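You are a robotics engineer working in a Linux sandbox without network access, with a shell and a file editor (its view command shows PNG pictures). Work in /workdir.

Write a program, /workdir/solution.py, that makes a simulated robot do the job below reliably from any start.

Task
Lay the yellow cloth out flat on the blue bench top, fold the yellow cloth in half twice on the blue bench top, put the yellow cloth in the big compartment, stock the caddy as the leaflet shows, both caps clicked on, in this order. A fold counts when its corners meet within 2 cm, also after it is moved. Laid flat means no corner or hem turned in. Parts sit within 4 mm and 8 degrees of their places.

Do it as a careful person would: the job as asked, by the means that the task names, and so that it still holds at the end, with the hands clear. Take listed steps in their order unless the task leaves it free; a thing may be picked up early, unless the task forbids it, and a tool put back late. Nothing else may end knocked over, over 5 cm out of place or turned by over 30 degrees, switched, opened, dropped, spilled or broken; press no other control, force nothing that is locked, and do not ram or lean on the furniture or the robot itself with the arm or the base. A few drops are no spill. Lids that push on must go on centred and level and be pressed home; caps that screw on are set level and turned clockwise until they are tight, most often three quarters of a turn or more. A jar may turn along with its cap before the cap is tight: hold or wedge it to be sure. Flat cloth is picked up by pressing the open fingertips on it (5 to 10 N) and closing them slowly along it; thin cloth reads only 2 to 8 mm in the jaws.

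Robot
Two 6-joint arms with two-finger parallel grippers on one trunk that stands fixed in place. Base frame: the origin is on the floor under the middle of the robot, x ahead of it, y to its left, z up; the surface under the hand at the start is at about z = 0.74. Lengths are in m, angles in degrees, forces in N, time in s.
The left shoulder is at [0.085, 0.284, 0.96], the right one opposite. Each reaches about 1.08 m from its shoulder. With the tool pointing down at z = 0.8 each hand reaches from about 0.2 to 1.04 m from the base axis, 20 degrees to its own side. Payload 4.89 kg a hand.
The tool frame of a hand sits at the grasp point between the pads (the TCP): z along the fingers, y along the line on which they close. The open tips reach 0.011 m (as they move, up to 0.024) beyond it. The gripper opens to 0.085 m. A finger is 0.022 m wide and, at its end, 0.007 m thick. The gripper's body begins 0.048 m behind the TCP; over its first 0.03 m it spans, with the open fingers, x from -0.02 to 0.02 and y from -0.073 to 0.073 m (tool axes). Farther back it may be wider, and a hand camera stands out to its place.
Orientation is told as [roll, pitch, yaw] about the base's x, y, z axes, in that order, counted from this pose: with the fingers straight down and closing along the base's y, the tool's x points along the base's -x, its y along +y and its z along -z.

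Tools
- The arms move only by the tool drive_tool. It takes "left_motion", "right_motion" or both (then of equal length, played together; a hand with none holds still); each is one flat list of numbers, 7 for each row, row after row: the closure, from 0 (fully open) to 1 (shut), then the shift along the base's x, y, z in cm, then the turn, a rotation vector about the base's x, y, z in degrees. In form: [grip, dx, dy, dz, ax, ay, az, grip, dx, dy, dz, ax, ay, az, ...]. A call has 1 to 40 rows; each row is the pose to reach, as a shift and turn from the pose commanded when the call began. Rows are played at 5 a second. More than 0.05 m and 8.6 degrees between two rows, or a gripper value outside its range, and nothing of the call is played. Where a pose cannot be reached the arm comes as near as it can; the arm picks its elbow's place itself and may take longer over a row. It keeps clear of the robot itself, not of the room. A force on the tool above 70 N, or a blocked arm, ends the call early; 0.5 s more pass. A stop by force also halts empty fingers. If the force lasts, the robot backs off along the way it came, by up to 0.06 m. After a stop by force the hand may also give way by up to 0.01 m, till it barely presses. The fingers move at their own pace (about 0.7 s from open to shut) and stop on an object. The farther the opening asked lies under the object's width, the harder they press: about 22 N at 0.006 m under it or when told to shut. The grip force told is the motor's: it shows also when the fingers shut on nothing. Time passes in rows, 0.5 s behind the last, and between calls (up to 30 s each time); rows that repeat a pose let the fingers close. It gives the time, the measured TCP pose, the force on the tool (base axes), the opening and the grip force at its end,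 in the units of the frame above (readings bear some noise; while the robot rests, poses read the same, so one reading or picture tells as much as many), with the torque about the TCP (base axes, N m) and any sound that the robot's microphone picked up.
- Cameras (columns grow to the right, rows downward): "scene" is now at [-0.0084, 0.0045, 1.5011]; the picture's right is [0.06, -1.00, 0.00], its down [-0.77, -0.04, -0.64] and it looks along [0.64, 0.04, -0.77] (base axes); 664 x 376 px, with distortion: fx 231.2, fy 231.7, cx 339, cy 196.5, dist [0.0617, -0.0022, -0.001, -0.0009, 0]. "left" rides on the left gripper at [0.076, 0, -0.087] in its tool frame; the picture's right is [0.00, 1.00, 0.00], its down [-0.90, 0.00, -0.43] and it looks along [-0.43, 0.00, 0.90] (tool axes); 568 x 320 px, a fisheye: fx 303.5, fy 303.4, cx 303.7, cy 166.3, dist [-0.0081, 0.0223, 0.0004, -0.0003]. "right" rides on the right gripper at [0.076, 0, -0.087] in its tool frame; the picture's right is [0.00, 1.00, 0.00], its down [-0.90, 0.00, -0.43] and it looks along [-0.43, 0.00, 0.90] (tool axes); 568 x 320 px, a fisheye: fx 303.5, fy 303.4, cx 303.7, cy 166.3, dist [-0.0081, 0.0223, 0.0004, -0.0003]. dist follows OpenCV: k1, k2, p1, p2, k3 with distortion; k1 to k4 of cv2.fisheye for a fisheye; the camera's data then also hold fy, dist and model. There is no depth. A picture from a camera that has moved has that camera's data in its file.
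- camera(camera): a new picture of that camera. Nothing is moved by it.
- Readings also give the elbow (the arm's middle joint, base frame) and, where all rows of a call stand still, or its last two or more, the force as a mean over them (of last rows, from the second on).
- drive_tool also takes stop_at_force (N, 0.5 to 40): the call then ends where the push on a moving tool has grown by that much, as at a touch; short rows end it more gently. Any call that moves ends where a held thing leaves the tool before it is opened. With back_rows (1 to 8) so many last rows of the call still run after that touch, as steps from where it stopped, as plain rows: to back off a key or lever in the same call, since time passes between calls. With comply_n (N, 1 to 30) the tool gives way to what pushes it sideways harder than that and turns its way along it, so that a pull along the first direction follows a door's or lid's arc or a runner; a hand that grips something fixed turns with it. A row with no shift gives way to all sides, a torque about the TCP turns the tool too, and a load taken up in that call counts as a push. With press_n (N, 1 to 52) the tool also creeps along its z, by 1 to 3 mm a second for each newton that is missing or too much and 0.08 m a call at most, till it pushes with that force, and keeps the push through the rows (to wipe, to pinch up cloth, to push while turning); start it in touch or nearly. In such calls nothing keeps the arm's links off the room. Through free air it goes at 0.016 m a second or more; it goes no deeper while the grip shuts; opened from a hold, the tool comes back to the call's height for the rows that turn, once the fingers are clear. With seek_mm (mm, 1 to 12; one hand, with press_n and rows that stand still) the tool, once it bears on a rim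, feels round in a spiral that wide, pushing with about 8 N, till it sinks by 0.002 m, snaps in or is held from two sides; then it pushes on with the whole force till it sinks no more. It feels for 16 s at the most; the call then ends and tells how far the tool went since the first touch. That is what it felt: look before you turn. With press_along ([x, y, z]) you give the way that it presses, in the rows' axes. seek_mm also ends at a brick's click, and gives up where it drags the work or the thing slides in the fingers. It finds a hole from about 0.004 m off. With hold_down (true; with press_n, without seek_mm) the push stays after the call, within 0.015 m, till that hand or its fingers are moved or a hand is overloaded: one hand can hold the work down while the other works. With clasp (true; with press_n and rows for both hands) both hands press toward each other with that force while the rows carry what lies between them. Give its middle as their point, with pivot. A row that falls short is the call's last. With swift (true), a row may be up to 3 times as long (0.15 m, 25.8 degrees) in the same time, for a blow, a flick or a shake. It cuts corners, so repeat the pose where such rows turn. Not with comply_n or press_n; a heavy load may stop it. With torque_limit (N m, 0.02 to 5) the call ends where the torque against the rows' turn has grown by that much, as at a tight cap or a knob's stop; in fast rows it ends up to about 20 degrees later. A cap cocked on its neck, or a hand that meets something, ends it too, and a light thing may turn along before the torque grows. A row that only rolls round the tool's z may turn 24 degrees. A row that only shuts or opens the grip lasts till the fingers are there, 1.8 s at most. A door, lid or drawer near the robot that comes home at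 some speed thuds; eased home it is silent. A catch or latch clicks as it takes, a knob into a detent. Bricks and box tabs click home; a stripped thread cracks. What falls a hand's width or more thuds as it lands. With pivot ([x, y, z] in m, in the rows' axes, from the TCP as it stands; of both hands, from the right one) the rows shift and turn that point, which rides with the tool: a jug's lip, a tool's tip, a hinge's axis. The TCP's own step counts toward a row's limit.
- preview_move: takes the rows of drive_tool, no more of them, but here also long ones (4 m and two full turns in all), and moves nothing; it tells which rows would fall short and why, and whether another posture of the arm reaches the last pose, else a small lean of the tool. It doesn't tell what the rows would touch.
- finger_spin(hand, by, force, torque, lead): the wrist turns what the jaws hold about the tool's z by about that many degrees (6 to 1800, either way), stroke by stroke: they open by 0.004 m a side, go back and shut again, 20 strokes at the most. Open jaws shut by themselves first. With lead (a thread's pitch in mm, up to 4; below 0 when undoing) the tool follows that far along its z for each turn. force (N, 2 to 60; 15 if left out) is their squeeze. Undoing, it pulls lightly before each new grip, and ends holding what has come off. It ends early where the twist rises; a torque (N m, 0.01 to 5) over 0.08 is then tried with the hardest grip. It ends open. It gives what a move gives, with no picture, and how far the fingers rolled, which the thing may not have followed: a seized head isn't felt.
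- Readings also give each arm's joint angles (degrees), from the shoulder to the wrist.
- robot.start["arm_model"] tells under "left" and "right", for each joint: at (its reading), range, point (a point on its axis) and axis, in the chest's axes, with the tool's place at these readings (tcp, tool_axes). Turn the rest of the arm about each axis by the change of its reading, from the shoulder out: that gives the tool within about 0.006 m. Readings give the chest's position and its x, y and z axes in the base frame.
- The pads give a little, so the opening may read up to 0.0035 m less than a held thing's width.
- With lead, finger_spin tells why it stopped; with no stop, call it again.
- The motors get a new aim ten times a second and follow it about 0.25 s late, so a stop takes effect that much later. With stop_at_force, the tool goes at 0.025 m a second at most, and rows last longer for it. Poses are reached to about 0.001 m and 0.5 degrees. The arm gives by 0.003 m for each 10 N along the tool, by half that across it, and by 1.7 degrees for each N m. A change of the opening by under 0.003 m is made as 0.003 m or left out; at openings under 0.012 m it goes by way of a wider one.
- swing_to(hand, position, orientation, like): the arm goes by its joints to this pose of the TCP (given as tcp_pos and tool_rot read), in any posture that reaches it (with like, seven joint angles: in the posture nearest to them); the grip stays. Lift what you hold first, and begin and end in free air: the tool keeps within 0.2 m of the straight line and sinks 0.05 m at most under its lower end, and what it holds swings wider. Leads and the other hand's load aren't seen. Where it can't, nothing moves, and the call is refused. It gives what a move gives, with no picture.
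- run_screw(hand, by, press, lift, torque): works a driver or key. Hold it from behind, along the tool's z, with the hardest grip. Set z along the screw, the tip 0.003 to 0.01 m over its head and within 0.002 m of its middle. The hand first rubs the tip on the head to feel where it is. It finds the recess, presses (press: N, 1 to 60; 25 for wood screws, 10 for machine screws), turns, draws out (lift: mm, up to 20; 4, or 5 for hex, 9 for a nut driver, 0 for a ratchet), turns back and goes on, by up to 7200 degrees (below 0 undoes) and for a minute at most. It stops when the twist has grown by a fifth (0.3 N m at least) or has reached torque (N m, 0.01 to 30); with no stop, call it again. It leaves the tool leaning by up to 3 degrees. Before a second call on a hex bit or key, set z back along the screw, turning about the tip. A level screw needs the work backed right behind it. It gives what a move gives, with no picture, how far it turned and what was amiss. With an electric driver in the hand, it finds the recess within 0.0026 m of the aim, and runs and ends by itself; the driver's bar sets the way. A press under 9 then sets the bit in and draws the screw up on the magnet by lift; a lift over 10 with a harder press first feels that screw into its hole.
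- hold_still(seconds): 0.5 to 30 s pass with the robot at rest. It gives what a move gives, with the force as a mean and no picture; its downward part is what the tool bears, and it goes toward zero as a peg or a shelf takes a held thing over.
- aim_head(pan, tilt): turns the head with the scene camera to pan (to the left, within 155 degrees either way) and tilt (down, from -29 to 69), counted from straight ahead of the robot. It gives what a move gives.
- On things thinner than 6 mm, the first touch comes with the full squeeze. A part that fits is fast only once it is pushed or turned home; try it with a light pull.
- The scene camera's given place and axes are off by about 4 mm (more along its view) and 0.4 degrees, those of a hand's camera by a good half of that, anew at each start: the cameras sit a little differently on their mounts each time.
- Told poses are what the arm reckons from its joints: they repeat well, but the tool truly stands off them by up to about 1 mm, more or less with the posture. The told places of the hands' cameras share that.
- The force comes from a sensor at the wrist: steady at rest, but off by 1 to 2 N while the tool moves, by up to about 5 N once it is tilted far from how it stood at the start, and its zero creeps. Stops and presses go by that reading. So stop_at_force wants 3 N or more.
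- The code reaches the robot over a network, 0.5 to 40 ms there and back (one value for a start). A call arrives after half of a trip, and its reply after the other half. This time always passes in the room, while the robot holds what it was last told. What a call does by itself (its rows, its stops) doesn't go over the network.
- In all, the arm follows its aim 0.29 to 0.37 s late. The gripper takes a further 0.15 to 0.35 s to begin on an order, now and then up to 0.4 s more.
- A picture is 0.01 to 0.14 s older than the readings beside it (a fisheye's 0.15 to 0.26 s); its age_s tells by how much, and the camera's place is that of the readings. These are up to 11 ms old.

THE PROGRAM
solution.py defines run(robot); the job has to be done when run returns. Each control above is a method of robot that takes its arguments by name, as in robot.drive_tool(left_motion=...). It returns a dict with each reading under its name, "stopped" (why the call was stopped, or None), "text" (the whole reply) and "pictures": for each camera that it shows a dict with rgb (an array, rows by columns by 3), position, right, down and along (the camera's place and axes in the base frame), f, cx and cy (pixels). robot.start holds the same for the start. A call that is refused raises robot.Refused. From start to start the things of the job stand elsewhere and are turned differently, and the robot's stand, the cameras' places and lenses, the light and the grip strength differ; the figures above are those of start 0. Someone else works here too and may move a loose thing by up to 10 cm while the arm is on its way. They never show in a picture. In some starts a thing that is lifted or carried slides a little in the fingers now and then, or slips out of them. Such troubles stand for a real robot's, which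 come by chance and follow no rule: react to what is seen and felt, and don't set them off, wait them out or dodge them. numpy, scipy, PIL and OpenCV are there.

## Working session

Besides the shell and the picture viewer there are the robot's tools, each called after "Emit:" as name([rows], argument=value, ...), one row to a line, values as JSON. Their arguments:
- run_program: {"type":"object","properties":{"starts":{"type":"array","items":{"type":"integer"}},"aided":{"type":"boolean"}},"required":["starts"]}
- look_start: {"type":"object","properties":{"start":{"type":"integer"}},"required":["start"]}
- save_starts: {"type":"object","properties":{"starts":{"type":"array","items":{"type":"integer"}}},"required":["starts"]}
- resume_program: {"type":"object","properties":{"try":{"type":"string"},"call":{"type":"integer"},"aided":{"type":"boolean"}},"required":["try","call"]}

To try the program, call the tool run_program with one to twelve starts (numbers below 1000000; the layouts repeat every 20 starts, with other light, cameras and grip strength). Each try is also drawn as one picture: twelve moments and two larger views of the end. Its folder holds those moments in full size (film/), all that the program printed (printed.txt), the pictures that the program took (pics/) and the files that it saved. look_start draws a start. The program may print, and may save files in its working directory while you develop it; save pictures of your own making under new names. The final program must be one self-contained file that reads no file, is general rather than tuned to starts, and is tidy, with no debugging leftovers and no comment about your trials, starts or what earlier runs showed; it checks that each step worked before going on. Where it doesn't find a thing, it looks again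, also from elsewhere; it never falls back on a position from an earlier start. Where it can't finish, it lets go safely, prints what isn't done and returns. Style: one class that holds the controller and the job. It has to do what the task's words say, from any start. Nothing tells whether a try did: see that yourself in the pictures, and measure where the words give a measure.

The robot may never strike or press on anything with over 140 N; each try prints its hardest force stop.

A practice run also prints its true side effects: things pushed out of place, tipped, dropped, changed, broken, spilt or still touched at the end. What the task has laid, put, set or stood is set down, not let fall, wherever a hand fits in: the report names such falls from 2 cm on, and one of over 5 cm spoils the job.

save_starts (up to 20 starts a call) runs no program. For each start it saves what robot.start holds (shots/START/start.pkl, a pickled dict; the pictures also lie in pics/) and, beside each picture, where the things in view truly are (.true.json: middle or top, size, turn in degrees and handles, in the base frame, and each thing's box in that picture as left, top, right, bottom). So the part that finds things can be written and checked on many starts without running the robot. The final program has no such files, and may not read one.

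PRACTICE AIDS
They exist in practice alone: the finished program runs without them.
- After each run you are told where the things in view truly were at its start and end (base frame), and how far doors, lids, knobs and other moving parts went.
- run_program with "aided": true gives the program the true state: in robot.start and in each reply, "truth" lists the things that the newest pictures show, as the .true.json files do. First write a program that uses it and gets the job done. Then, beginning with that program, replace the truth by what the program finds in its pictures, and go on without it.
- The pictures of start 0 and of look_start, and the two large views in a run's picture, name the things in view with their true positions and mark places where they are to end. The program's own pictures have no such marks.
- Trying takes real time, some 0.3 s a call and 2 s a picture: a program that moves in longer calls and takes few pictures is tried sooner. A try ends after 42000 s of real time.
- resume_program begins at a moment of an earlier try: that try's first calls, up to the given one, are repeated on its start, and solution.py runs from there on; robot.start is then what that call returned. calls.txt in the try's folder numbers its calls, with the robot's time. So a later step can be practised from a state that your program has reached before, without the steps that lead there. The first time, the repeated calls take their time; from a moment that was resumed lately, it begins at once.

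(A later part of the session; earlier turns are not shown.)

View /workdir/runs/070_start201/film.png

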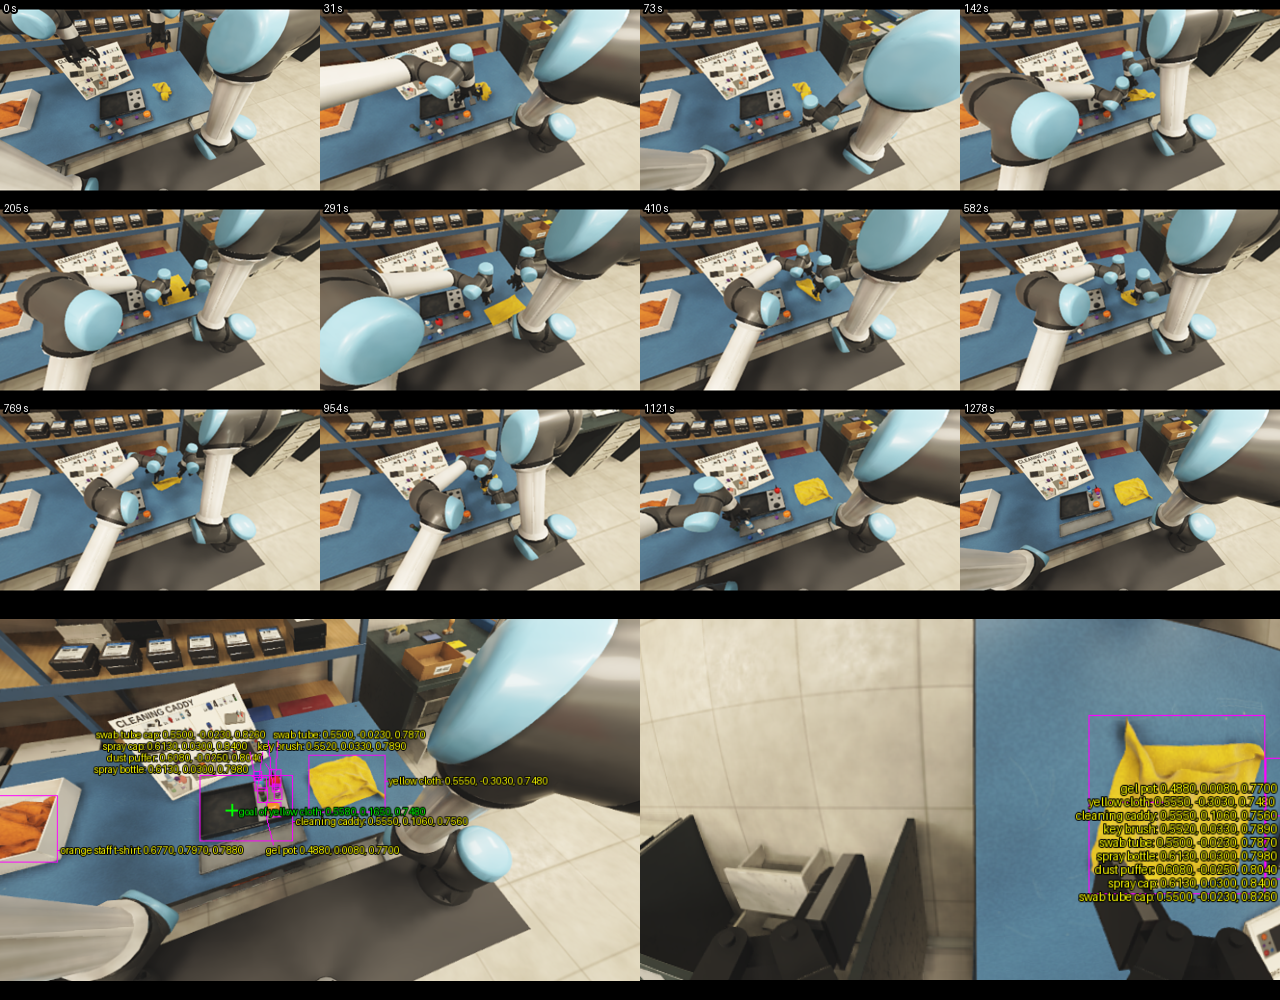

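```bash
cd /workdir && cat src/50_cloth.py
```

```text
    # ------------------------------------------------------------ looking at the cloth

    def spot_cloth(self, view):
        """The cloth's middle and breadth, roughly, in one picture."""
        mask = cloth_mask(from_above(view, self.free_grid, BENCH_Z + 0.005), self.free_grid.step)
        if mask.sum() * self.free_grid.step ** 2 < 0.003:
            return None
        points = self.free_grid.xy[mask]
        return (points.min(0) + points.max(0)) / 2, float(np.ptp(points, axis=0).max())

    def search_cloth(self):
        """Look for the cloth with the head, then with each hand."""
        self.park(*HANDS)
        found = self.spot_cloth(self.look("scene"))
        for hand, x in itertools.product(HANDS[::-1], (0.45, 0.7)):
            found = found or self.spot_cloth(self.view_from(hand, np.array([x, 0.25 * SIDE[hand]]), 0.4))
        return found

    def view_cloth(self, aside):
        """A picture from straight above, a little to one side, with the left hand out of the way."""
        centre, breadth = self.cloth_at
        height = float(np.clip(1.6 * breadth, SURVEY_HEIGHT, 0.5))
        rot = leaned(yawed(-90), way(90), CAMERA_TILT)
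        pos = xyz(centre + height * np.array([aside, -0.21]), BENCH_Z + height) - rot.apply(CAMERA_AT)
        goals = {"right": (pos, within_reach("right", pos, rot), 0.0)}
        if self.pos["left"][1] < centre[1] + 0.35:
            goals["left"] = np.array([0.45, centre[1] + 0.45, 1.05]), yawed(0), 0.0
        self.travel(goals, 0.9)
        return self.look("right")

    def survey_cloth(self):
        """The cloth as two pictures show it; looks again from elsewhere if it isn't where it was left."""
        for _ in range(4):
            self.cloth_at = self.cloth_at or self.search_cloth()
            if self.cloth_at is None:
                return None
            first, (centre, breadth) = self.view_cloth(-0.16), self.cloth_at
            self.cloth_at = self.spot_cloth(first)
            if self.cloth_at and abs(self.cloth_at[0][1] - centre[1]) + (self.cloth_at[1] - breadth) / 2 < 0.045:
                cloth = see_cloth([first, self.view_cloth(0.16)], self.cloth_at[0])
                if cloth:
                    return cloth
        return None

    def choose_zone(self):
        """The middle of a free piece of bench, near the robot, to lay the cloth on."""
        grid = self.free_grid
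        self.free = ndimage.binary_closing(self.free, iterations=3)
        for pose in self.parts.values():
            self.free &= np.linalg.norm(grid.xy - pose[0][:2], axis=-1) > 0.04
        overhung = self.free | np.roll(self.free, -round(0.03 / grid.step), 0)
        margin = ndimage.distance_transform_cdt(np.pad(overhung, 1))[1:-1, 1:-1] * grid.step - CLOTH / 2
        worth = np.minimum(margin, 0.085) - 0.25 * np.linalg.norm(grid.xy, axis=-1)
        best = np.unravel_index(np.argmax(worth), grid.shape)
        self.zone = grid.xy[best]
        self.bench_edge = grid.xy[np.flatnonzero(~self.free[:best[0], best[1]]).max(initial=0), best[1], 0] + 0.014
        self.feel_edge()
        return margin[best] > 0

    def feel_edge(self):
        """Find the bench's near edge more exactly, by touching it with the right hand's shut fingers."""
        start = np.array([self.bench_edge - 0.036, -0.16, BENCH_Z + TIP - 0.008])
        self.travel({"right": (start + 0.02 * UP, yawed(0), 1.0)}, 0.9)
        if self.move("right", start, step=0.004, stop_at_force=4):
            self.move("right", start + [0.04, 0, 0], step=0.0013, stop_at_force=3)
            if self.reading["stopped"]:
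                self.bench_edge = self.measured("right")[0][0] + 0.011
        self.follow({"right": (start,)}, {"right": (start + 0.08 * UP,)}, step=0.02)

    # ------------------------------------------------------------ handling the cloth

    def tip_of(self, hand):
        return self.pos[hand] - TIP * self.rot[hand].apply(UP)

    def has_cloth(self, hand):
        return self.grip[hand] == 1.0 and self.gap(hand) > 0.0007

    def pinch_turns(self, grasps, turn=0.0, gather=0.0):
        """For {hand: (spot, closing direction, opening)}, rotations that have both fingertips level and keep the hands
        clear, also when they have slid together by a length and after a turn."""
        obstacles, choices, middle = self.obstacles(), {}, np.mean([spot for spot, _, _ in grasps.values()], 0)
        for hand, (spot, closing, opening) in grasps.items():
            tip, choices[hand] = xyz(spot, self.floor_at(spot) + 0.004), []
            near = obstacles[np.linalg.norm(obstacles[:, :2] - spot, axis=1) < 0.25]
            for flip, pitch in itertools.product((-90, 90), (0, -6, 6, -12, 12, -20, 20, -27, 27)):
                wanted = yawed(heading(closing) + flip) * pitched(pitch)
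                pos, rot = tips_at(hand, tip, wanted)
                wrist = wrap(heading(closing) + flip - arm_heading(hand, pos))
                cost = (pitch / 25) ** 2 + math.degrees((rot * wanted.inv()).magnitude()) / 8 + abs(wrist) / 1000
                if max(abs(wrist), abs(wrist + turn)) < 150 and abs(rot.apply([0, 1, 0])[2]) < 0.04 and (
                        len(near) == 0 or hand_clearance(near, pos, rot, opening) > 0.006):
                    choices[hand].append((cost, pos + xyz(gather * unit(middle - spot), 0), rot, opening))
        best = (3.0, None)
        for chosen in itertools.product(*choices.values()):
            cost = sum(choice[0] for choice in chosen)
            if len(chosen) == 2 and cost < best[0]:
                room = min(hand_clearance(hand_points(*a[1:], 4), *b[1:]) for a, b in (chosen, chosen[::-1]))
                cost += 40 * max(0.034 - room, 0) + 3 * (room < 0.009)
            if cost < best[0]:
                best = cost, {hand: choice[2] for hand, choice in zip(grasps, chosen)}
        return best[1]

    def pinch_pose(self, grasp, rot, up, layers, gap=None):
        """The pose of a hand over its grasp. At a side of several layers it leans, so that the outer finger
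        sweeps the bench while the inner one stays where it pins them."""
        spot, outward, opening = grasp
        floor, gap = self.floor_at(spot) + up, gap or opening
        if not layers:
            return xyz(spot, floor) + TIP * rot.apply(UP), rot
        lean = leaned(yawed(0), -outward, math.degrees(math.atan2(layers * (CLOTH_THICK + 0.0003), opening)))
        pin = xyz(spot - outward * opening / 2, floor + layers * CLOTH_THICK)
        return pin + lean.apply(xyz(outward * gap / 2, 0) + tip_reach(gap) * rot.apply(UP)), lean * rot

    def closing_rows(self, hand, grasp, rot, layers, slide):
        """Rows that slide a hand from where it stands and shut it; on several layers it shuts step by step instead."""
        opening, shares = grasp[2], (0, 0, 0, 0.5, 1, 1) if slide.any() else (0, 0)
        rows = [(closure(opening), self.pos[hand] + share * slide, self.rot[hand]) for share in shares]
        if not layers:
            return rows + [(1.0, *rows[-1][1:])] * 2
        gaps = np.linspace(opening, 0.0145, math.floor((opening - 0.0145) / 0.0032) + 1)
        asked = list(np.repeat(gaps[1:], 2)) + [0] * 4
        reached = list(np.linspace(opening, gaps[-1], 2 * len(gaps) - 1)) + [0.01, 0.006, 0.006]
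        return rows + [(closure(ask), *self.pinch_pose(grasp, rot, 0, layers, gap)) for ask, gap in zip(asked, reached)]

    def pinch(self, grasps, rots, unmoved=None, gather=0.0, layers=0):
        """Press the open hands on the cloth, slide them toward each other by a length, shut them and lift them a little.

        With a survey given, the hands shut only if the cloth still lies as surveyed."""
        middle = np.mean([spot for spot, _, _ in grasps.values()], 0)
        slides = {hand: xyz(gather * unit(middle - spot), 0) for hand, (spot, _, _) in grasps.items()}
        lifts = {hand: xyz(-END_EASE * bool(layers) * outward, 0.025) for hand, (_, outward, _) in grasps.items()}

        def station(hands, up, opening=True):
            return {hand: (*self.pinch_pose(grasps[hand], rots[hand], up, layers), closure(grasps[hand][2]) if opening else None)
                    for hand in hands}

        if not self.travel(station(grasps, 0.05), 0.9):
            return False
        empty = list(grasps)
        for attempt in range(2):
            self.follow(station(empty, 0.015), step=0.02)
            if not self.follow(station(empty, 0.0025 if layers else 0.004), step=0.005):
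                break
            if unmoved and not attempt and any(has_moved(unmoved, self.look(hand), grasps[hand][0]) for hand in empty):
                break
            self.drive({hand: self.closing_rows(hand, grasps[hand], rots[hand], layers, slides[hand]) for hand in empty},
                       press_n=7 + 2 * attempt, press_along=[0, 0, -1])
            self.follow({hand: (self.tip_of(hand) + lifts[hand] + TIP * rots[hand].apply(UP), rots[hand]) for hand in empty},
                        step=0.012)
            empty = [hand for hand in grasps if not self.has_cloth(hand)]
            if not empty:
                return True
            self.follow(station(empty, 0.025))
        self.follow(station(grasps, 0.01, opening=False), step=0.012)
        self.let_go(grasps)
        return False

    def let_go(self, hands, opening=0.04):
        """Open the hands and lift them clear; cloth that is still held up is first brought down on the free bench."""
        tips = {hand: self.tip_of(hand) for hand in hands}
        if any(self.has_cloth(hand) and (tip[2] > BENCH_Z + 0.04 or tip[0] < self.bench_edge + 0.03) for hand, tip in tips.items()):
            shift = xyz(self.zone - np.mean(list(tips.values()), 0)[:2], 0)
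            self.carry(*({hand: tips_at(hand, xyz(tip + share * shift, max(tip[2], 0.9)), self.rot[hand])
                          for hand, tip in tips.items()} for share in (0, 1)))
            self.carry({hand: tips_at(hand, xyz(self.tip_of(hand), BENCH_Z + 0.015), self.rot[hand]) for hand in hands})
        self.open_and_leave(hands, opening)

    def open_and_leave(self, hands, opening, onward=(0, 0)):
        self.follow({hand: (None, None, closure(opening)) for hand in hands})
        self.follow(*({hand: tips_at(hand, self.tip_of(hand) + xyz(onward, up), self.rot[hand]) for hand in hands}
                      for up in (0.01, 0.06)), step=0.015)

    def carry(self, *stations, step=0.03):
        """Follow stations with the cloth; if a hand loses it on the way, go on with the other."""
        for station in [None] + [stations[-1]] * 2:
            if self.follow(*(stations if station is None else [station]), step=step):
                return True
            if max(np.linalg.norm(self.force(hand)) for hand in stations[0]) > 15:
                break
        return False

    def swing_cloth(self, middle, line, height):
        """Lift the held cloth and take both hands, as one, to a middle, with the left toward a heading."""
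        tips, rots = {hand: self.tip_of(hand) for hand in HANDS}, dict(self.rot)
        start = (tips["left"] + tips["right"]) / 2
        turn = wrap(line - heading(tips["left"] - tips["right"]))
        stations = []
        for share in np.linspace(0, 1, 5):
            z = min(height, start[2] + 0.13 + 1.5 * share * (height - start[2]))
            centre, rot = xyz(start + share * (xyz(middle, 0) - start), z), yawed(share * turn)
            stations.append({hand: tips_at(hand, centre + xyz(rot.apply(tips[hand] - start), 0), rot * rots[hand])
                             for hand in HANDS})
        return self.carry(*stations), {hand: yawed(turn) * rots[hand] for hand in HANDS}

    def pull_taut(self):
        """Draw the hands apart till the cloth between them is straight."""
        line = unit(self.tip_of("left") - self.tip_of("right"))
        more = line * (0.37 - dist(self.tip_of("left"), self.tip_of("right"))) / 2
        self.follow({hand: (self.pos[hand] + SIDE[hand] * more,) for hand in HANDS}, step=0.0013, stop_at_force=3)
        tension = max((self.force("right") - self.force("left")) @ line / 2, 0)
        self.follow({hand: (self.pos[hand] - SIDE[hand] * line * (0.001 + 0.0005 * tension),) for hand in HANDS})

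    def lay_down(self, stations, step):
        """Lower the hanging cloth while drawing it forward, so that it trails flat behind the hands."""
        return self.carry(stations[0]) and self.carry(*stations[1:], step=step)

    def over_edge(self, end):
        """Where the cloth waits, still over the bench, before it is drawn over the near edge to a place."""
        return np.array([self.bench_edge + 0.12, end[1]])

    def edge_stations(self, ends, rots, forward, height):
        """The way out past the bench's near edge, down, and on to the hands' ends; the edge smooths what trails over it.
        Where the left wrist would meet the right arm out there, the hands lean more and keep to the left."""
        back = np.mean([end[0] for end in ends.values()]) - self.bench_edge
        for lean, aside in ((10, 0.0), (30, 0.0), (30, 0.015), (30, 0.03), (30, 0.05), (30, 0.075)):
            out = (back + 0.06, height, lean), (back + 0.06, 0.04, 30), (back, 0.018, 30)
            if self.can_follow(lay_stations(ends, rots, forward, out, aside - 0.008)):
                break
        onward = (max(back - 0.15, 0.015), 0.015, 0), (0, 0.013, 0)
        return lay_stations(ends, rots, forward, out, aside) + lay_stations(ends, rots, forward, onward)

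    def pair_ends(self, middle, line):
        half = way(line) * dist(self.tip_of("left")[:2], self.tip_of("right")[:2]) / 2
        return {hand: middle + SIDE[hand] * half for hand in HANDS}

    # ------------------------------------------------------------ laying the cloth flat

    def point_grasp(self, cloth, corner):
        """A pinch across a pointed place, short of its tip, where both fingers find cloth."""
        closing = across(corner.inward)
        for depth in np.arange(0.016 + 0.014 * (corner.odds > 0.2), 0.045, 0.002):
            spot = corner.at + depth * corner.inward
            if read_map(cloth.grid, cloth.mask, [spot + 0.024 * closing, spot - 0.024 * closing]).min() > 0.5:
                return spot, closing, 0.045
        return corner.at + 0.028 * corner.inward, closing, 0.06

    def hem_grasp(self, cloth, corner, other, outward):
        """A pinch across a straight piece of hem, near a corner but clear of its tip; None if there is no such piece."""
        line = unit(other - corner)
        along, out = (cloth.edge - corner) @ line, (cloth.edge - corner) @ outward
        for inset in np.arange(0.03, 0.075, 0.006):
            hem = out[(np.abs(out) < 0.04) & (np.abs(along - inset) < 0.011)]
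            if len(hem) and np.ptp(hem) < 0.006:
                return corner + inset * line + (hem.max() - 0.015) * outward, outward, 0.04
        return None

    def cloth_holds(self, cloth, tried, crosswise, stubborn):
        """Ways to hold the cloth with both hands: their worth, the grasps, the side's outward direction, if it is a hem.
< truncated lines 250-317 >
...< 0:
            stations = lay_stations(ends, rots, forward, path)
        elif all(map(self.has_cloth, HANDS)):
            stations = self.edge_stations(ends, rots, forward, up) + lay_stations(ends, rots, forward, path[-1:])
        else:
            stations = lay_stations(ends, rots, forward, ((end[0] - self.over_edge(end)[0], up, 0),) + path[-2:])
        laid = lifted and self.lay_down(stations, 0.02)
        self.let_go(HANDS, 0.045)
        if laid and by_hem:
            self.iron({hand: (self.tip_of(hand)[:2] + 0.008 * forward, 0.042 * forward + [0, 0.004 * SIDE[hand]])
                       for hand in HANDS}, dict(self.rot))
        self.cloth_at, self.laid_toward = (self.zone, CLOTH + 0.03), forward

    def shake_out(self, cloth, tried):
        """Lift the cloth by one place with one hand and draw it out on the free piece of bench."""
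        corners = sorted(cloth.corners, key=lambda corner: sum(dist(corner.at, spot) < 0.04 for spot in tried) - corner.odds)
        for corner in corners:
            hand = "right" if corner.at[1] < self.zone[1] + 0.3 else "left"
            grasps = {hand: self.point_grasp(cloth, corner)}
            rots = self.pinch_turns(grasps)
            if rots:
                break
        else:
            return
        tried.append(corner.at)
        self.park(*(other for other in HANDS if other != hand))
        if self.pinch(grasps, rots):
            self.carry({hand: tips_at(hand, xyz(self.tip_of(hand), BENCH_Z + 0.46), rots[hand])})
            self.lay_down(lay_stations({hand: self.zone - [0.13, 0]}, rots, way(180), LAY_BY_ONE_POINT), 0.02)
            self.let_go([hand])
            self.cloth_at, self.laid_toward = (self.zone + [0.05, 0], 0.4), np.zeros(2)
            tried.clear()

    def lay_flat(self):
        """Spread the cloth again and again till it lies flat, or as flat as it will; gives its survey."""
        tried, widest, stalls, finishes = [], 0.0, 0, 0
        for _ in self.lays:
            cloth = self.survey_cloth()
            if cloth is None or (self.zone is None and not self.choose_zone()):
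                return None
            if is_flat(cloth, min(finishes, CURLED) if finishes < 9 else DOG_EARED):
                return cloth
            crosswise = cloth.spread < min(widest + 0.03, 0.93)
            stalls = 0 if cloth.spread > min(widest + 0.06, 0.72) else stalls + 1
            widest = max(widest, cloth.spread)
            plan = self.choose_hold(cloth, tried, crosswise, finishes > 0) if stalls < 3 else None
            if plan is None:
                self.shake_out(cloth, tried)
                widest, stalls = 0.0, 0
            elif self.pinch(*plan[:2], gather=0.0 if plan[3] else GATHER):
                self.spread_out(*plan[2:])
                finishes += cloth.spread > 0.93
                tried.clear()
            else:
                tried += [spot for spot, _, _ in plan[0].values()]
        return None

    # ------------------------------------------------------------ folding and stowing the cloth

    def overhang_spot(self):
        """Where the halved cloth's open corner is to overhang, so that the scooping hand keeps clear of the parts."""
        obstacles = self.obstacles()
        for aside in (0.11, 0.09, 0.07, 0.05):
            hem = np.array([self.bench_edge - SCOOP_TRACK, self.zone[1] + aside])
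            if arm_clearance(obstacles, "right", *hem_scoop(hem)[1]["right"][:2], FULL_OPENING) > 0.012:
                break
        return np.array([self.bench_edge - OVERHANG, hem[1]])

    def fold_once(self, cloth):
        """Lift the cloth by the middles of its left and right side, and draw it on over the bench's edge so that
        the halves lie on each other."""
        corners = corners_from(cloth, way(90))
        middles = corners[:2].mean(0), corners[2:].mean(0)
        line, forward = unit(middles[0] - middles[1]), way(STRIP_HEADING - 90)
        grasps = {hand: (middle - SIDE[hand] * 0.015 * line + 0.001 * across(line), across(line), 0.045)
                  for hand, middle in zip(HANDS, middles)}
        rots = self.pinch_turns(grasps, wrap(STRIP_HEADING - heading(line)))
        if not (rots and self.pinch(grasps, rots, cloth)):
            return
        end, height = self.overhang_spot() - CLOTH / 2 * way(STRIP_HEADING) + TRAIL * forward, CLOTH / 2 + 0.03
        lifted, rots = self.swing_cloth(self.over_edge(end), STRIP_HEADING, BENCH_Z + height)
        if lifted and all(map(self.has_cloth, HANDS)) and self.lay_down(
                self.edge_stations(self.pair_ends(end, STRIP_HEADING), rots, forward, height), 0.012):
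            self.open_and_leave(HANDS, 0.026, 0.025 * forward)
        else:
            self.let_go(HANDS)
        self.cloth_at = end - 0.06 * forward, CLOTH

    def scoop(self, hem):
        """Take both layers of an overhanging corner by their faces; tells if the right hand has them."""
        path = hem_scoop(hem)
        if not (self.travel(path[0], 0.9) and self.follow(*path[1:], step=0.005, stop_at_force=8)):
            return False
        self.follow(*hem_scoop(hem, (0.07, 0.058, 0.046, 0.035, 0.025, 0.015, 0.015, 0, 0), HEM_SCOOP[-1:]), step=0.02)
        return self.gap("right") > 1.6 * CLOTH_THICK

    def unscoop(self, hem):
        self.follow(*hem_scoop(hem, (0, 0.04, 0.04), HEM_SCOOP[-1:]), *hem_scoop(hem, (0.04,), HEM_SCOOP[:1]), step=0.01)

    def fold_again(self, cloth):
        """Take the halved cloth by both corners of its left end, and lay them on those of its right end.

        That end may be drawn along a little, so the hands look at it again before they come down."""
        far_left, near_left, near_right, far_right = corners_from(cloth, way(90))
        outward = unit(far_left + CLOTH / 2 * unit(near_left - far_left) - near_right)
        near = across(outward)
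        ends = {hand: reach_of(cloth, far_left + inset * near, outward, 0.008) for hand, inset in zip(HANDS, (0.016, 0.105))}
        goals = {hand: reach_of(cloth, start, -outward, 0.008)
                 for hand, start in zip(HANDS, (far_right + 0.016 * near, near_right - 0.024 * near))}
        open_side = reach_of(cloth, goals["right"] + 0.022 * outward, near, 0.004)
        hem = crossing(ends["right"], near, np.array([self.bench_edge - SCOOP_TRACK, 0]), way(90))
        grasps = {"left": (ends["left"] + (END_OPENING / 2 - END_BITE) * outward, outward, END_OPENING)}
        rots = {hand: yawed(heading(outward) + 90 * SIDE[hand]) for hand in HANDS}
        self.travel({"left": (xyz(far_left + [0.06, 0.2], 1.0), rots["left"])}, 1.0)
        scooped = self.scoop(hem)
        starts = {"right": self.tip_of("right")[:2]}
        upright = tips_at("right", xyz(starts["right"] - 0.016 * outward - 0.003 * near, BENCH_Z + 0.012), leaned(rots["right"], -near, 4))
        if not (scooped and self.follow({"right": upright}) and self.pinch(grasps, rots, layers=2)):
            self.park("left")
            self.unscoop(hem)
            return
        starts["left"] = self.tip_of("left")[:2] + END_EASE * outward
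        spans = {hand: (2 * starts[hand] - ends[hand] - goals[hand]) @ outward * outward + 0.002 * outward + 0.003 * near
                 for hand in HANDS}

        def arc(stations, drifts):
            for share, up, roll, lean in stations:
                turned = {"left": leaned(rots["left"], near, lean), "right": leaned(rots["right"], outward, roll)}
                yield {hand: tips_over(hand, xyz(starts[hand] - share * spans[hand] + drifts[hand], BENCH_Z + up), rot)
                       for hand, rot in turned.items()}

        carried = self.carry(*arc(FOLD_ARC[:-1], dict.fromkeys(HANDS, 0.0)), step=0.012)
        if carried:
            views = {hand: self.look(hand) for hand in HANDS}
            aside = drift_seen(views["right"], open_side, near)
            drifts = {hand: drift_seen(views[hand], goals[hand], -outward) + aside for hand in HANDS}
            carried = self.carry(*arc(FOLD_ARC[-2:], drifts), step=0.012)
        if carried:
            self.open_and_leave(HANDS, 0.024, -0.035 * outward)
        else:
            self.let_go(HANDS)
        self.cloth_at = far_right + CLOTH / 4 * (outward + near), 0.2

    def plan_scoop(self, corners, fold, facing, pinning):
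        """How far to slide the folded cloth for the near corner of its outer fold to overhang the bench's edge, and how far
        the left hand is to lean there, so that its arm keeps off the parts, the body and the right arm. None if it can't."""
        obstacles, room = self.obstacles(), (self.caddy[:2] - fold) @ across(self.far_side()) - CADDY_HALF[0] - 0.17
        for lean, aside in sorted(itertools.product((38, 31), 0.025 * np.arange(-3, 6)), key=lambda c: abs(c[1]) - 0.008 * c[0]):
            shift = np.array([min(self.bench_edge - 0.026 - corners[1][0], 0), aside])
            path = fold_scoop(np.array([self.bench_edge - SCOOP_TRACK, corners[1][1] + aside]), fold + shift, facing, lean)
            pinned = {"right": (pinning[0] + xyz(shift, 0), pinning[1])}
            fits = aside < room if aside > 0 else aside == 0 or read_map(self.free_grid, self.free, corners[3] + shift) > 0.5
            if (fits and min(arm_clearance(obstacles, "left", *station["left"][:2], 0.05) for station in path) > 0.015
                    and self.can_follow([{**station, **pinned} for station in self.route(path[0], 0.85) + path])):
                return shift, lean
        return None

    def take_by_fold(self, cloth):
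        """Take all layers of the folded cloth by their faces, at the middle of its outer fold; gives the way it faces, or None.

        The right hand presses on the cloth, slides it to the bench's edge and holds it down, while the left one scoops it.
        A stiff fold bulges up and is seen farther back; the finger slides less deep under it, so as not to drag it along."""
        corners = corners_from(cloth, way(90))
        along = unit(corners[0] - corners[1])
        facing = across(along)
        fold = reach_of(cloth, corners.mean(0), facing)
        hover, near, pinning = ((*tips_at("right", xyz(fold - 0.09 * facing + 0.02 * along, BENCH_Z + up),
                                          leaned(yawed(heading(facing)), facing, 22)), closure(0.04)) for up in (0.04, 0.009, 0.004))
        plan = self.travel({"left": PARKED["left"], "right": hover}, 0.9) and self.plan_scoop(corners, fold, facing, pinning)
        if not plan:
            return None
        shift, lean = plan
        self.follow({"right": near}, step=0.006)
        shares = [0, 0, 0, *np.linspace(0, 1, 2 + int(np.linalg.norm(shift) / 0.0037)), 1]
        self.drive({"right": [(near[2], near[0] + share * xyz(shift, 0), near[1]) for share in shares]},
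                   press_n=6, press_along=[0, 0, -1], hold_down=True)
        fold = fold + shift
        self.cloth_at = fold - CLOTH / 4 * facing, 0.2
        if self.travel({"left": lower_tip_at(xyz(fold + 0.014 * facing, BENCH_Z + 0.03), scooping(facing, lean), 0.045)}, 0.85):
            drift = drift_seen(self.look("left"), fold, facing)
            track = fold + drift + np.clip(-drift @ facing - 0.003, 0, 0.008) * facing
            corner = crossing(track, along, np.array([self.bench_edge - SCOOP_TRACK, 0]), way(90))
            bite, rot = xyz(fold + drift + [0, FOLD_SCOOP[-1][0]], BENCH_Z + FOLD_SCOOP[-1][1]), scooping(facing, lean)
            if self.follow(*fold_scoop(corner, track, facing, lean), {"left": lower_tip_at(bite, rot, 0.045)}, step=0.005):
                self.follow(*({"left": lower_tip_at(bite + 0.004 * UP, rot, gap)} for gap in (0.035, 0.025, 0.015, 0.015, 0, 0)),
                            step=0.02)
        held = self.has_cloth("left") and self.gap("left") > 1.6 * CLOTH_THICK
        if not held:
            self.follow({"left": (None, None, closure(0.045))}, {"left": (self.pos["left"] + xyz(0.04 * facing, 0.03),)}, step=0.01)
        self.move("right", self.pos["right"] + 0.05 * UP, step=0.01)
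        self.park("right")
        return facing if held else None

    def stow(self, cloth):
        """Draw the folded cloth by its outer fold over the caddy's wall into the big compartment.

        It is never hung up, for its inner layers would slide out."""
        facing, lead = self.take_by_fold(cloth), across(self.far_side())
        if facing is None:
            return
        start, wall, middle = self.tip_of("left")[:2], self.caddy[:2] - CADDY_HALF[0] * lead, placed(self.caddy, COMPARTMENT_AT)
        first, last = start - AXLE * facing, wall - (AXLE + 0.06) * lead
        track = bezier(first, first + 0.05 * facing, last - 0.06 * lead, last, count=24)
        ways = np.vstack([facing, unit(track[2:] - track[:-2]), lead])
        bend = track + AXLE * ways
        heights = np.interp((wall - bend) @ lead, (0.06, 0.14), (CADDY_RIM + 0.035, BENCH_Z + 0.02))
        tips = [*np.c_[bend, heights], xyz(wall + 0.05 * lead, CADDY_RIM + 0.03), xyz(middle + 0.018 * lead, CADDY_RIM + 0.02),
                xyz(middle + 0.042 * lead, CADDY_FLOOR + 0.022), xyz(middle + 0.056 * lead, CADDY_FLOOR + 0.01)]
        if self.carry(*({"left": tips_at("left", tip, yawed(heading(forward) - 90))}
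                        for tip, forward in itertools.zip_longest(tips, ways, fillvalue=lead)), step=0.012):
            self.open_and_leave(["left"], 0.024)
        else:
            self.let_go(["left"])
        self.cloth_at = middle, 0.2

    def is_stowed(self, cloth):
        inside = np.abs(seen_from(self.caddy, cloth.edge) - COMPARTMENT_AT).max() < COMPARTMENT_HALF + 0.024
        return inside and is_quartered(cloth, raised=0.019)

    def work_on(self, cloth, step, was_ready, is_done):
        """Do a step on the cloth, again if it left the cloth as it was; gives the survey that shows it done, or None."""
        for _ in range(4):
            step(cloth)
            cloth = self.survey_cloth()
            if cloth and is_done(cloth):
                return cloth
            if not (cloth and was_ready(cloth)):
                break
        return None

    def put_cloth_away(self):
        """Lay the cloth flat, fold it twice and stow it, from the beginning again if a step fails; gives what isn't done."""
        steps = {"folding the cloth once": (self.fold_once, lambda cloth: is_flat(cloth, DOG_EARED), is_halved),
                 "folding it again": (self.fold_again, is_halved, is_quartered),
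                 "putting it in the big compartment": (self.stow, is_quartered, self.is_stowed)}
        for _ in range(3):
            cloth = flat = self.lay_flat()
            undone = [] if flat and is_flat(flat, CURLED) else ["laying the cloth flat"]
            for name, step in steps.items():
                cloth = cloth and self.work_on(cloth, *step)
                undone += [] if cloth else [name]
            if cloth or not flat:
                break
        return undone
```

```bash
cd /workdir && cat src/80_job.py && cat src/00_head.py && ls runs/070_start201/pics | head -30 && head -40 runs/070_start201/calls.txt | cut -c1-200
```

```text
    # ------------------------------------------------------------ the job

    def park(self, *hands):
        self.travel({hand: PARKED[hand] for hand in hands}, 0.95)

    def get_ready(self):
        """Find the things of the job and calibrate the hands' cameras; tells if the caddy was measured."""
        self.cloth_at = self.search_cloth()
        if not any(self.find_caddy() and self.calibrate("left") for _ in range(3)):
            return False
        self.find_parts(list(PARTS))
        self.park("left")
        self.calibrate("right")
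        return True

    def stock_caddy(self):
        """Stock the caddy in the leaflet's order; gives what isn't done."""
        self.park("right")
        self.find_caddy()
        self.find_parts(list(PARTS))
        return ["stocking the " + name for name in PARTS if not self.stock(name)]

    def run(self):
        undone = ["finding the caddy, and all that follows"]
        try:
            if self.get_ready():
                undone = ["folding and stowing the cloth", "stocking the caddy"]
                undone[:1] = self.put_cloth_away()
                undone[-1:] = self.stock_caddy()
            self.park(*HANDS)
        except self.robot.Refused as refusal:
            print("A call was refused:", refusal)
        print("Not done: " + "; ".join(undone) if undone else "The job is done.")
"""Lay out, fold and stow the yellow cloth, then stock the cleaning caddy."""
import itertools
import math
from types import SimpleNamespace

import cv2
import numpy as np
from scipy import ndimage, optimize
from scipy.spatial.transform import Rotation

HANDS = ("left", "right")
SIDE = {"left": 1, "right": -1}
UP = np.array([0.0, 0.0, 1.0])
BENCH_Z = 0.74

# The robot.
ARM_BASE = {"left": np.array([0.06, 0.42, 0.96]), "right": np.array([0.06, -0.42, 0.96])}
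ARM_LENGTH, WRIST_ASIDE, WRIST_LINK, WRIST_RADIUS, TOOL_LENGTH = 0.817, 0.134, 0.1, 0.05, 0.242
FULL_OPENING = 0.085
TIP = 0.024                                      # shut fingertips beyond the TCP
CAMERA_AT = np.array([-0.076, 0.0, 0.087])       # from the TCP of a hand that points down
CAMERA_TILT = 25.4
PARKED = {hand: (np.array([0.42, 0.6 * SIDE[hand], 1.05]), Rotation.identity(), 0.0) for hand in HANDS}
CALIBRATION_STANDS = {"left": ((0.18, 0), (0.15, -80), (0.15, 80), (0.32, 0)), "right": ((0.18, 60), (0.32, 0), (0.2, -20))}

# The cloth.
CLOTH, CLOTH_THICK = 0.295, 0.00105
HEM_BITE = 0.035                                 # how much cloth a pinch at a single hem takes
GATHER = 0.012                                   # slack that each hand makes before two pinches at pointed places
END_OPENING, END_BITE = 0.034, 0.027             # a pinch at the end of the halved cloth, and how much it takes
END_EASE = 0.012                                 # how far that pinch gives way as it lifts, so as not to drag the cloth
STRIP_HEADING, OVERHANG = 100, 0.030             # the halved cloth lies askew, one open corner out over the bench's edge
TRAIL = 0.131                                    # how far its open side ends behind the fingertips that draw it
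SCOOP_TRACK = 0.017                              # how far a lower fingertip that goes in under a corner keeps from the edge
AXLE = 0.13                                      # how far behind the fingertips the folded cloth turns when it is drawn
LAYS = 22                                        # tries at laying it flat, in all
CURLED, DOG_EARED = 4, 10                        # leeways for a cloth that is flat but for curled tips, or for a turned corner
SURVEY_HEIGHT = 0.33                             # the least height from which it is looked at

# Ways of laying the held cloth down: how far the fingertips are before their goal, how high, and how they lean back.
LAY_BY_POINTS = ((0.38, 0.32, 0), (0.38, 0.294, 0), (0.282, 0.27, 0), (0.13, 0.122, 0), (0.015, 0.015, 0), (0, 0.009, 0))
LAY_BY_HEM = ((0.315, 0.295, 0), (0.315, 0.269, 0), (0.257, 0.245, 0), (0.119, 0.111, 0), (0.015, 0.015, 0), (0, 0.005, 0))
LAY_BY_ONE_POINT = ((0.42, 0.43, 0), (0.39, 0.38, 0), (0.18, 0.17, 0), (0, 0.009, 0))
# Ways of a lower fingertip down past an overhanging corner, in under it and up: how far it is left of the cloth's side, how high.
HEM_SCOOP = ((0.014, 0.04), (0.014, -0.044), (-0.024, -0.044), (-0.024, -0.017), (-0.03, 0.002))
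FOLD_SCOOP = ((0.012, 0.03), (0.012, -0.02), (-0.013, -0.02), (-0.013, 0.007))
# The arc of the second fold: the share of the way, the fingertips' height, how far the right hand has rolled over,
# and how far the left one leans to let the right wrist pass.
FOLD_ARC = ((0.1, 0.04, 0, 6), (0.25, 0.085, 0, 12), (0.5, 0.108, 4, 14), (0.77, 0.075, 20, 10), (0.9, 0.036, 32, 4), (1, 0.009, 38, 0))

# The caddy. Its own axes run from its middle toward the insert, and to the left of that.
CADDY_HALF, CADDY_RIM, CADDY_FLOOR = (0.16, 0.1), 0.773, 0.748
INSERT_AT, INSERT_HALF, INSERT_TOP = (0.0975, 0.0), (0.0565, 0.094), 0.77
COMPARTMENT_AT, COMPARTMENT_HALF = (-0.059, 0.0), 0.094
HOLES = {"dust puffer": (0.128, 0.06, 0.01512), "spray bottle": (0.072, 0.06, 0.01714),
         "swab tube": (0.128, 0.0, 0.01212), "key brush": (0.072, 0.0, 0.01212), "gel pot": (0.1, -0.062, 0.02507)}
TRAY_HALF, TRAY_RIM, TRAY_FLOOR = (0.18, 0.045), 0.752, 0.744


# Colours as the logarithms of red over green, blue over green and brightness (the insert has 180): means, spreads.
COLOURS = {
    "red": ((1.25, -0.04, 5.1), (0.35, 0.15, 0.6)), "black": ((0.0, 0.0, 3.75), (0.2, 0.12, 0.35)),
    "blue": ((-0.42, 0.57, 4.9), (0.17, 0.13, 0.7)), "sky": ((-0.42, 0.22, 5.05), (0.25, 0.15, 0.45)),
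    "white": ((0.0, -0.01, 5.5), (0.08, 0.08, 0.45)), "purple": ((0.42, 0.66, 4.9), (0.18, 0.2, 0.7)),
    "orange": ((0.47, -0.86, 5.5), (0.15, 0.25, 0.5)), "green": ((-0.28, -0.21, 4.25), (0.16, 0.16, 0.4)),
    "brown": ((0.13, -0.085, 4.4), (0.06, 0.06, 0.3)), "steel": ((0.0, -0.02, 4.5), (0.12, 0.1, 0.5)),
}


def round_part(profile, rims, bands, mark, grip, squeeze=6, lean=0):
    """A turned part, in mm: (height, radius) pairs, its sharp rims, where its colours end, its most telling spot,
    the height at which it is held with how far the fingers reach past that, and how they squeeze and lean."""
    heights, radii = np.array(profile, float).T / 1000
    return SimpleNamespace(
        heights=heights, radii=radii, height=heights[-1], rims=np.array(rims) / 1000, bands=bands,
        mark=mark / 1000, colour=next(name for top, name in bands if top >= mark),
        grip=grip[0] / 1000, depth=grip[1] / 1000, width=2 * np.interp(grip[0] / 1000, heights, radii),
        squeeze=squeeze / 1000, lean=lean)


# In the leaflet's order.
PARTS = {
    "dust puffer": round_part(
        [(0, 14), (25, 14), (32, 17.7), (40, 21), (50, 22.5), (60, 21), (68, 16.7), (74, 10.5), (77, 5.5), (82, 5), (112, 2)],
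        [0], [(77, "red"), (112, "black")], mark=50, grip=(50, 14), squeeze=12, lean=28),
    "spray bottle": round_part(
        [(0, 16), (70, 16), (75, 14.3), (78, 11.5), (81, 11.5), (81.1, 9), (89, 9), (89.1, 6), (100, 6)],
        [0], [(78, "sky"), (100, "white")], mark=88, grip=(54, 10)),
    "spray cap": round_part([(0, 11), (24, 11)], [0, 24], [(24, "blue")], mark=15, grip=(18, 11)),
    "swab tube": round_part([(0, 11), (70, 11), (70.1, 9.7), (79, 9.7)], [0], [(79, "white")], mark=72, grip=(52, 10)),
    "key brush": round_part(
        [(0, 10.7), (48, 10.7), (49, 10), (60, 10), (76, 13), (81, 11.5), (83, 8)],
        [0], [(48, "green"), (59, "steel"), (83, "brown")], mark=74, grip=(42, 11)),
    "tube cap": round_part([(0, 12), (16, 12)], [0, 16], [(16, "purple")], mark=11, grip=(11, 7)),
    "gel pot": round_part(
        [(0, 24), (30, 24), (30.1, 25), (44, 25)], [0, 30.1, 44], [(30, "steel"), (44, "orange")], mark=40, grip=(36, 7)),
}
CAP_SEATS = {"spray cap": ("spray bottle", 0.081), "tube cap": ("swab tube", 0.071)}
000_left.json
000_left.png
000_right.json
000_right.png
000_scene.json
000_scene.png
002_scene.json
002_scene.png
003_scene.json
003_scene.png
006_left.json
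006_left.png
008_left.json
008_left.png
010_left.json
010_left.png
013_left.json
013_left.png
016_left.json
016_left.png
018_left.json
018_left.png
021_left.json
021_left.png
023_left.json
023_left.png
026_left.json
026_left.png
028_left.json
028_left.png
1 3.7 s drive_tool
2 3.7 s camera
3 3.8 s camera
4 9.5 s drive_tool
5 9.5 s camera
6 11.6 s drive_tool
7 11.6 s camera
8 13.5 s drive_tool
9 13.5 s camera
10 17.4 s drive_tool
11 17.4 s camera
12 23.3 s drive_tool
13 23.3 s camera
14 27.1 s drive_tool
15 27.2 s camera
16 30.6 s drive_tool
17 30.6 s camera
18 33.3 s drive_tool
19 33.3 s camera
20 35.9 s drive_tool
21 35.9 s camera
22 38.5 s drive_tool
23 38.5 s camera
24 47.4 s drive_tool
25 52.2 s drive_tool
26 52.2 s camera
27 55.3 s drive_tool
28 55.3 s camera
29 57.7 s drive_tool
30 57.8 s camera
31 61.6 s drive_tool
32 61.6 s camera
33 63.5 s drive_tool
34 63.5 s camera
35 68.0 s drive_tool
36 69.8 s drive_tool
37 73.2 s drive_tool
38 74.8 s drive_tool
39 75.0 s preview_move
40 81.0 s drive_tool
```

```bash
cd /workdir && sed -n 246,322p src/50_cloth.py
```

```text
        return None

    def cloth_holds(self, cloth, tried, crosswise, stubborn):
        """Ways to hold the cloth with both hands: their worth, the grasps, the side's outward direction, if it is a hem.

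        Of a cloth that is nearly spread, the hem is preferred that is likely to be turned, as the sides next to it are short.
        A corner that stays turned in is made to trail, best over the bench's edge."""
        sides = []
        if cloth.quad and cloth.spread > 0.72:
            ends = [SimpleNamespace(at=at, odds=max(corner.odds * (dist(corner.at, at) < 0.015) for corner in cloth.corners))
                    for at in cloth.quad.corners]
            sides = [(*pair, k) for k in range(4) for pair in itertools.permutations((ends[k], ends[(k + 1) % 4]))]
        for a, b, side in sides + [(a, b, None) for a, b in itertools.permutations(cloth.corners, 2)]:
            apart, hem, line, is_side = dist(a.at, b.at), runs_along(cloth, a.at, b.at), unit(a.at - b.at), side is not None
            if apart < 0.14 or line[1] < -0.25:
                continue
            outward = across(line) * np.sign(across(line) @ (a.at - cloth.centre))
            worth = (a.odds + 0.06 + 0.3 * is_side) * (b.odds + 0.06 + 0.3 * is_side) * (1 + 2 * hem ** 2)
            worth *= 0.15 + math.exp(-((CLOTH - apart) / 0.05) ** 2) if cloth.spread > 0.6 else min(apart, 0.24)
            worth *= (0.05 if apart > 1.05 * CLOTH else 1) * (1 + 0.3 * line[1] + 0.1 * line[0])
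            held_last = hem * outward @ self.laid_toward
            worth *= 4 ** -held_last * (0.05 if held_last > 0.7 and cloth.spread > 0.93 else 1)
            worth *= 0.1 + line[0] ** 2 if crosswise else 1
            if is_side and cloth.spread > 0.93 and stubborn and cloth.quad.blunt.max() > 0.009:
                worth *= 1 if (np.argmax(cloth.quad.blunt) - side) % 4 < 2 else 60 if outward @ across(line) < 0 else 20
            elif is_side and cloth.spread > 0.93:
                worth *= math.exp((CLOTH - cloth.quad.sides[[side - 1, side - 3]].min()) / 0.006)
            worth *= 0.4 ** sum(dist(corner.at, spot) < 0.04 for corner in (a, b) for spot in tried)
            grasps = [self.hem_grasp(cloth, one.at, other.at, outward) for one, other in ((a, b), (b, a))]
            true_hem = hem > 0.9 and abs(apart / CLOTH - 0.97) < 0.06 and min(a.odds, b.odds) > 0.25
            if all(grasps) and (true_hem or is_side and hem > 0.7 and 0.8 < apart / CLOTH < 1.06):
                yield worth * (10 if cloth.spread > 0.72 else 1.5), grasps, outward, True
            elif not is_side:
                yield worth, [self.point_grasp(cloth, corner) for corner in (a, b)], outward, False

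    def choose_hold(self, cloth, tried, crosswise, stubborn):
        """The best hold within reach: grasps, rotations, which way to lay the cloth the same side up, and if it is a hem.

        A hold that is crosswise to the last one opens the folds which that one kept."""
        holds = sorted(self.cloth_holds(cloth, tried, crosswise, stubborn), key=lambda hold: -hold[0])
        for _, (left, right), outward, by_hem in holds[:10]:
            grasps, turn = {"left": left, "right": right}, wrap(90 - heading(left[0] - right[0]))
            on_bench = read_map(self.free_grid, self.free, [left[0], right[0]]).min() > 0.5
            rots = on_bench and self.pinch_turns(grasps, turn, 0.0 if by_hem else GATHER)
            if not rots:
                continue
            poses = {hand: self.pinch_pose(grasps[hand], rots[hand], 0, 0) for hand in HANDS}
            slide = xyz(unit(right[0] - left[0]), 0) * (0.0 if by_hem else GATHER + 0.008)
            slid = {hand: (pos + SIDE[hand] * slide, rot) for hand, (pos, rot) in poses.items()}
            if self.can_follow(self.route(poses, 0.9) + [slid]):
                return grasps, rots, way(0 if way(heading(outward) + turn)[0] > 0 else 180), by_hem
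        return None

    def iron(self, strokes, rots):
        """Press the shut fingertips lightly on the cloth and stroke it out, for {hand: (start, stroke)}."""
        self.follow(*({hand: (*tips_at(hand, xyz(start, BENCH_Z + up), rots[hand]), 1.0) for hand, (start, _) in strokes.items()}
                      for up in (0.04, 0.03, 0.004)), step=0.012)
        self.drive({hand: [(1.0, self.pos[hand] + share * xyz(stroke, 0), self.rot[hand])
                           for share in (0, 0, 0, 0, 0.25, 0.5, 0.75, 1)] for hand, (_, stroke) in strokes.items()},
                   press_n=4, press_along=[0, 0, -1])
        self.follow({hand: (self.pos[hand] + 0.06 * UP,) for hand in strokes}, step=0.02)

    def spread_out(self, forward, by_hem):
        """Hang the pinched cloth between the hands and lay it on the free piece of bench, the held side leading."""
        path = LAY_BY_HEM if by_hem else LAY_BY_POINTS
        back, up, _ = path[0]
        end = self.zone + forward * (CLOTH / 2 - HEM_BITE)
        lifted, rots = self.swing_cloth(self.over_edge(end) if forward[0] > 0 else end - back * forward, 90, BENCH_Z + up)
        if lifted and all(map(self.has_cloth, HANDS)):
            self.pull_taut()
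        ends = self.pair_ends(end, 90)
        if forward[0] < 0:
            stations = lay_stations(ends, rots, forward, path)
        elif all(map(self.has_cloth, HANDS)):
            stations = self.edge_stations(ends, rots, forward, up) + lay_stations(ends, rots, forward, path[-1:])
        else:
            stations = lay_stations(ends, rots, forward, ((end[0] - self.over_edge(end)[0], up, 0),) + path[-2:])
```

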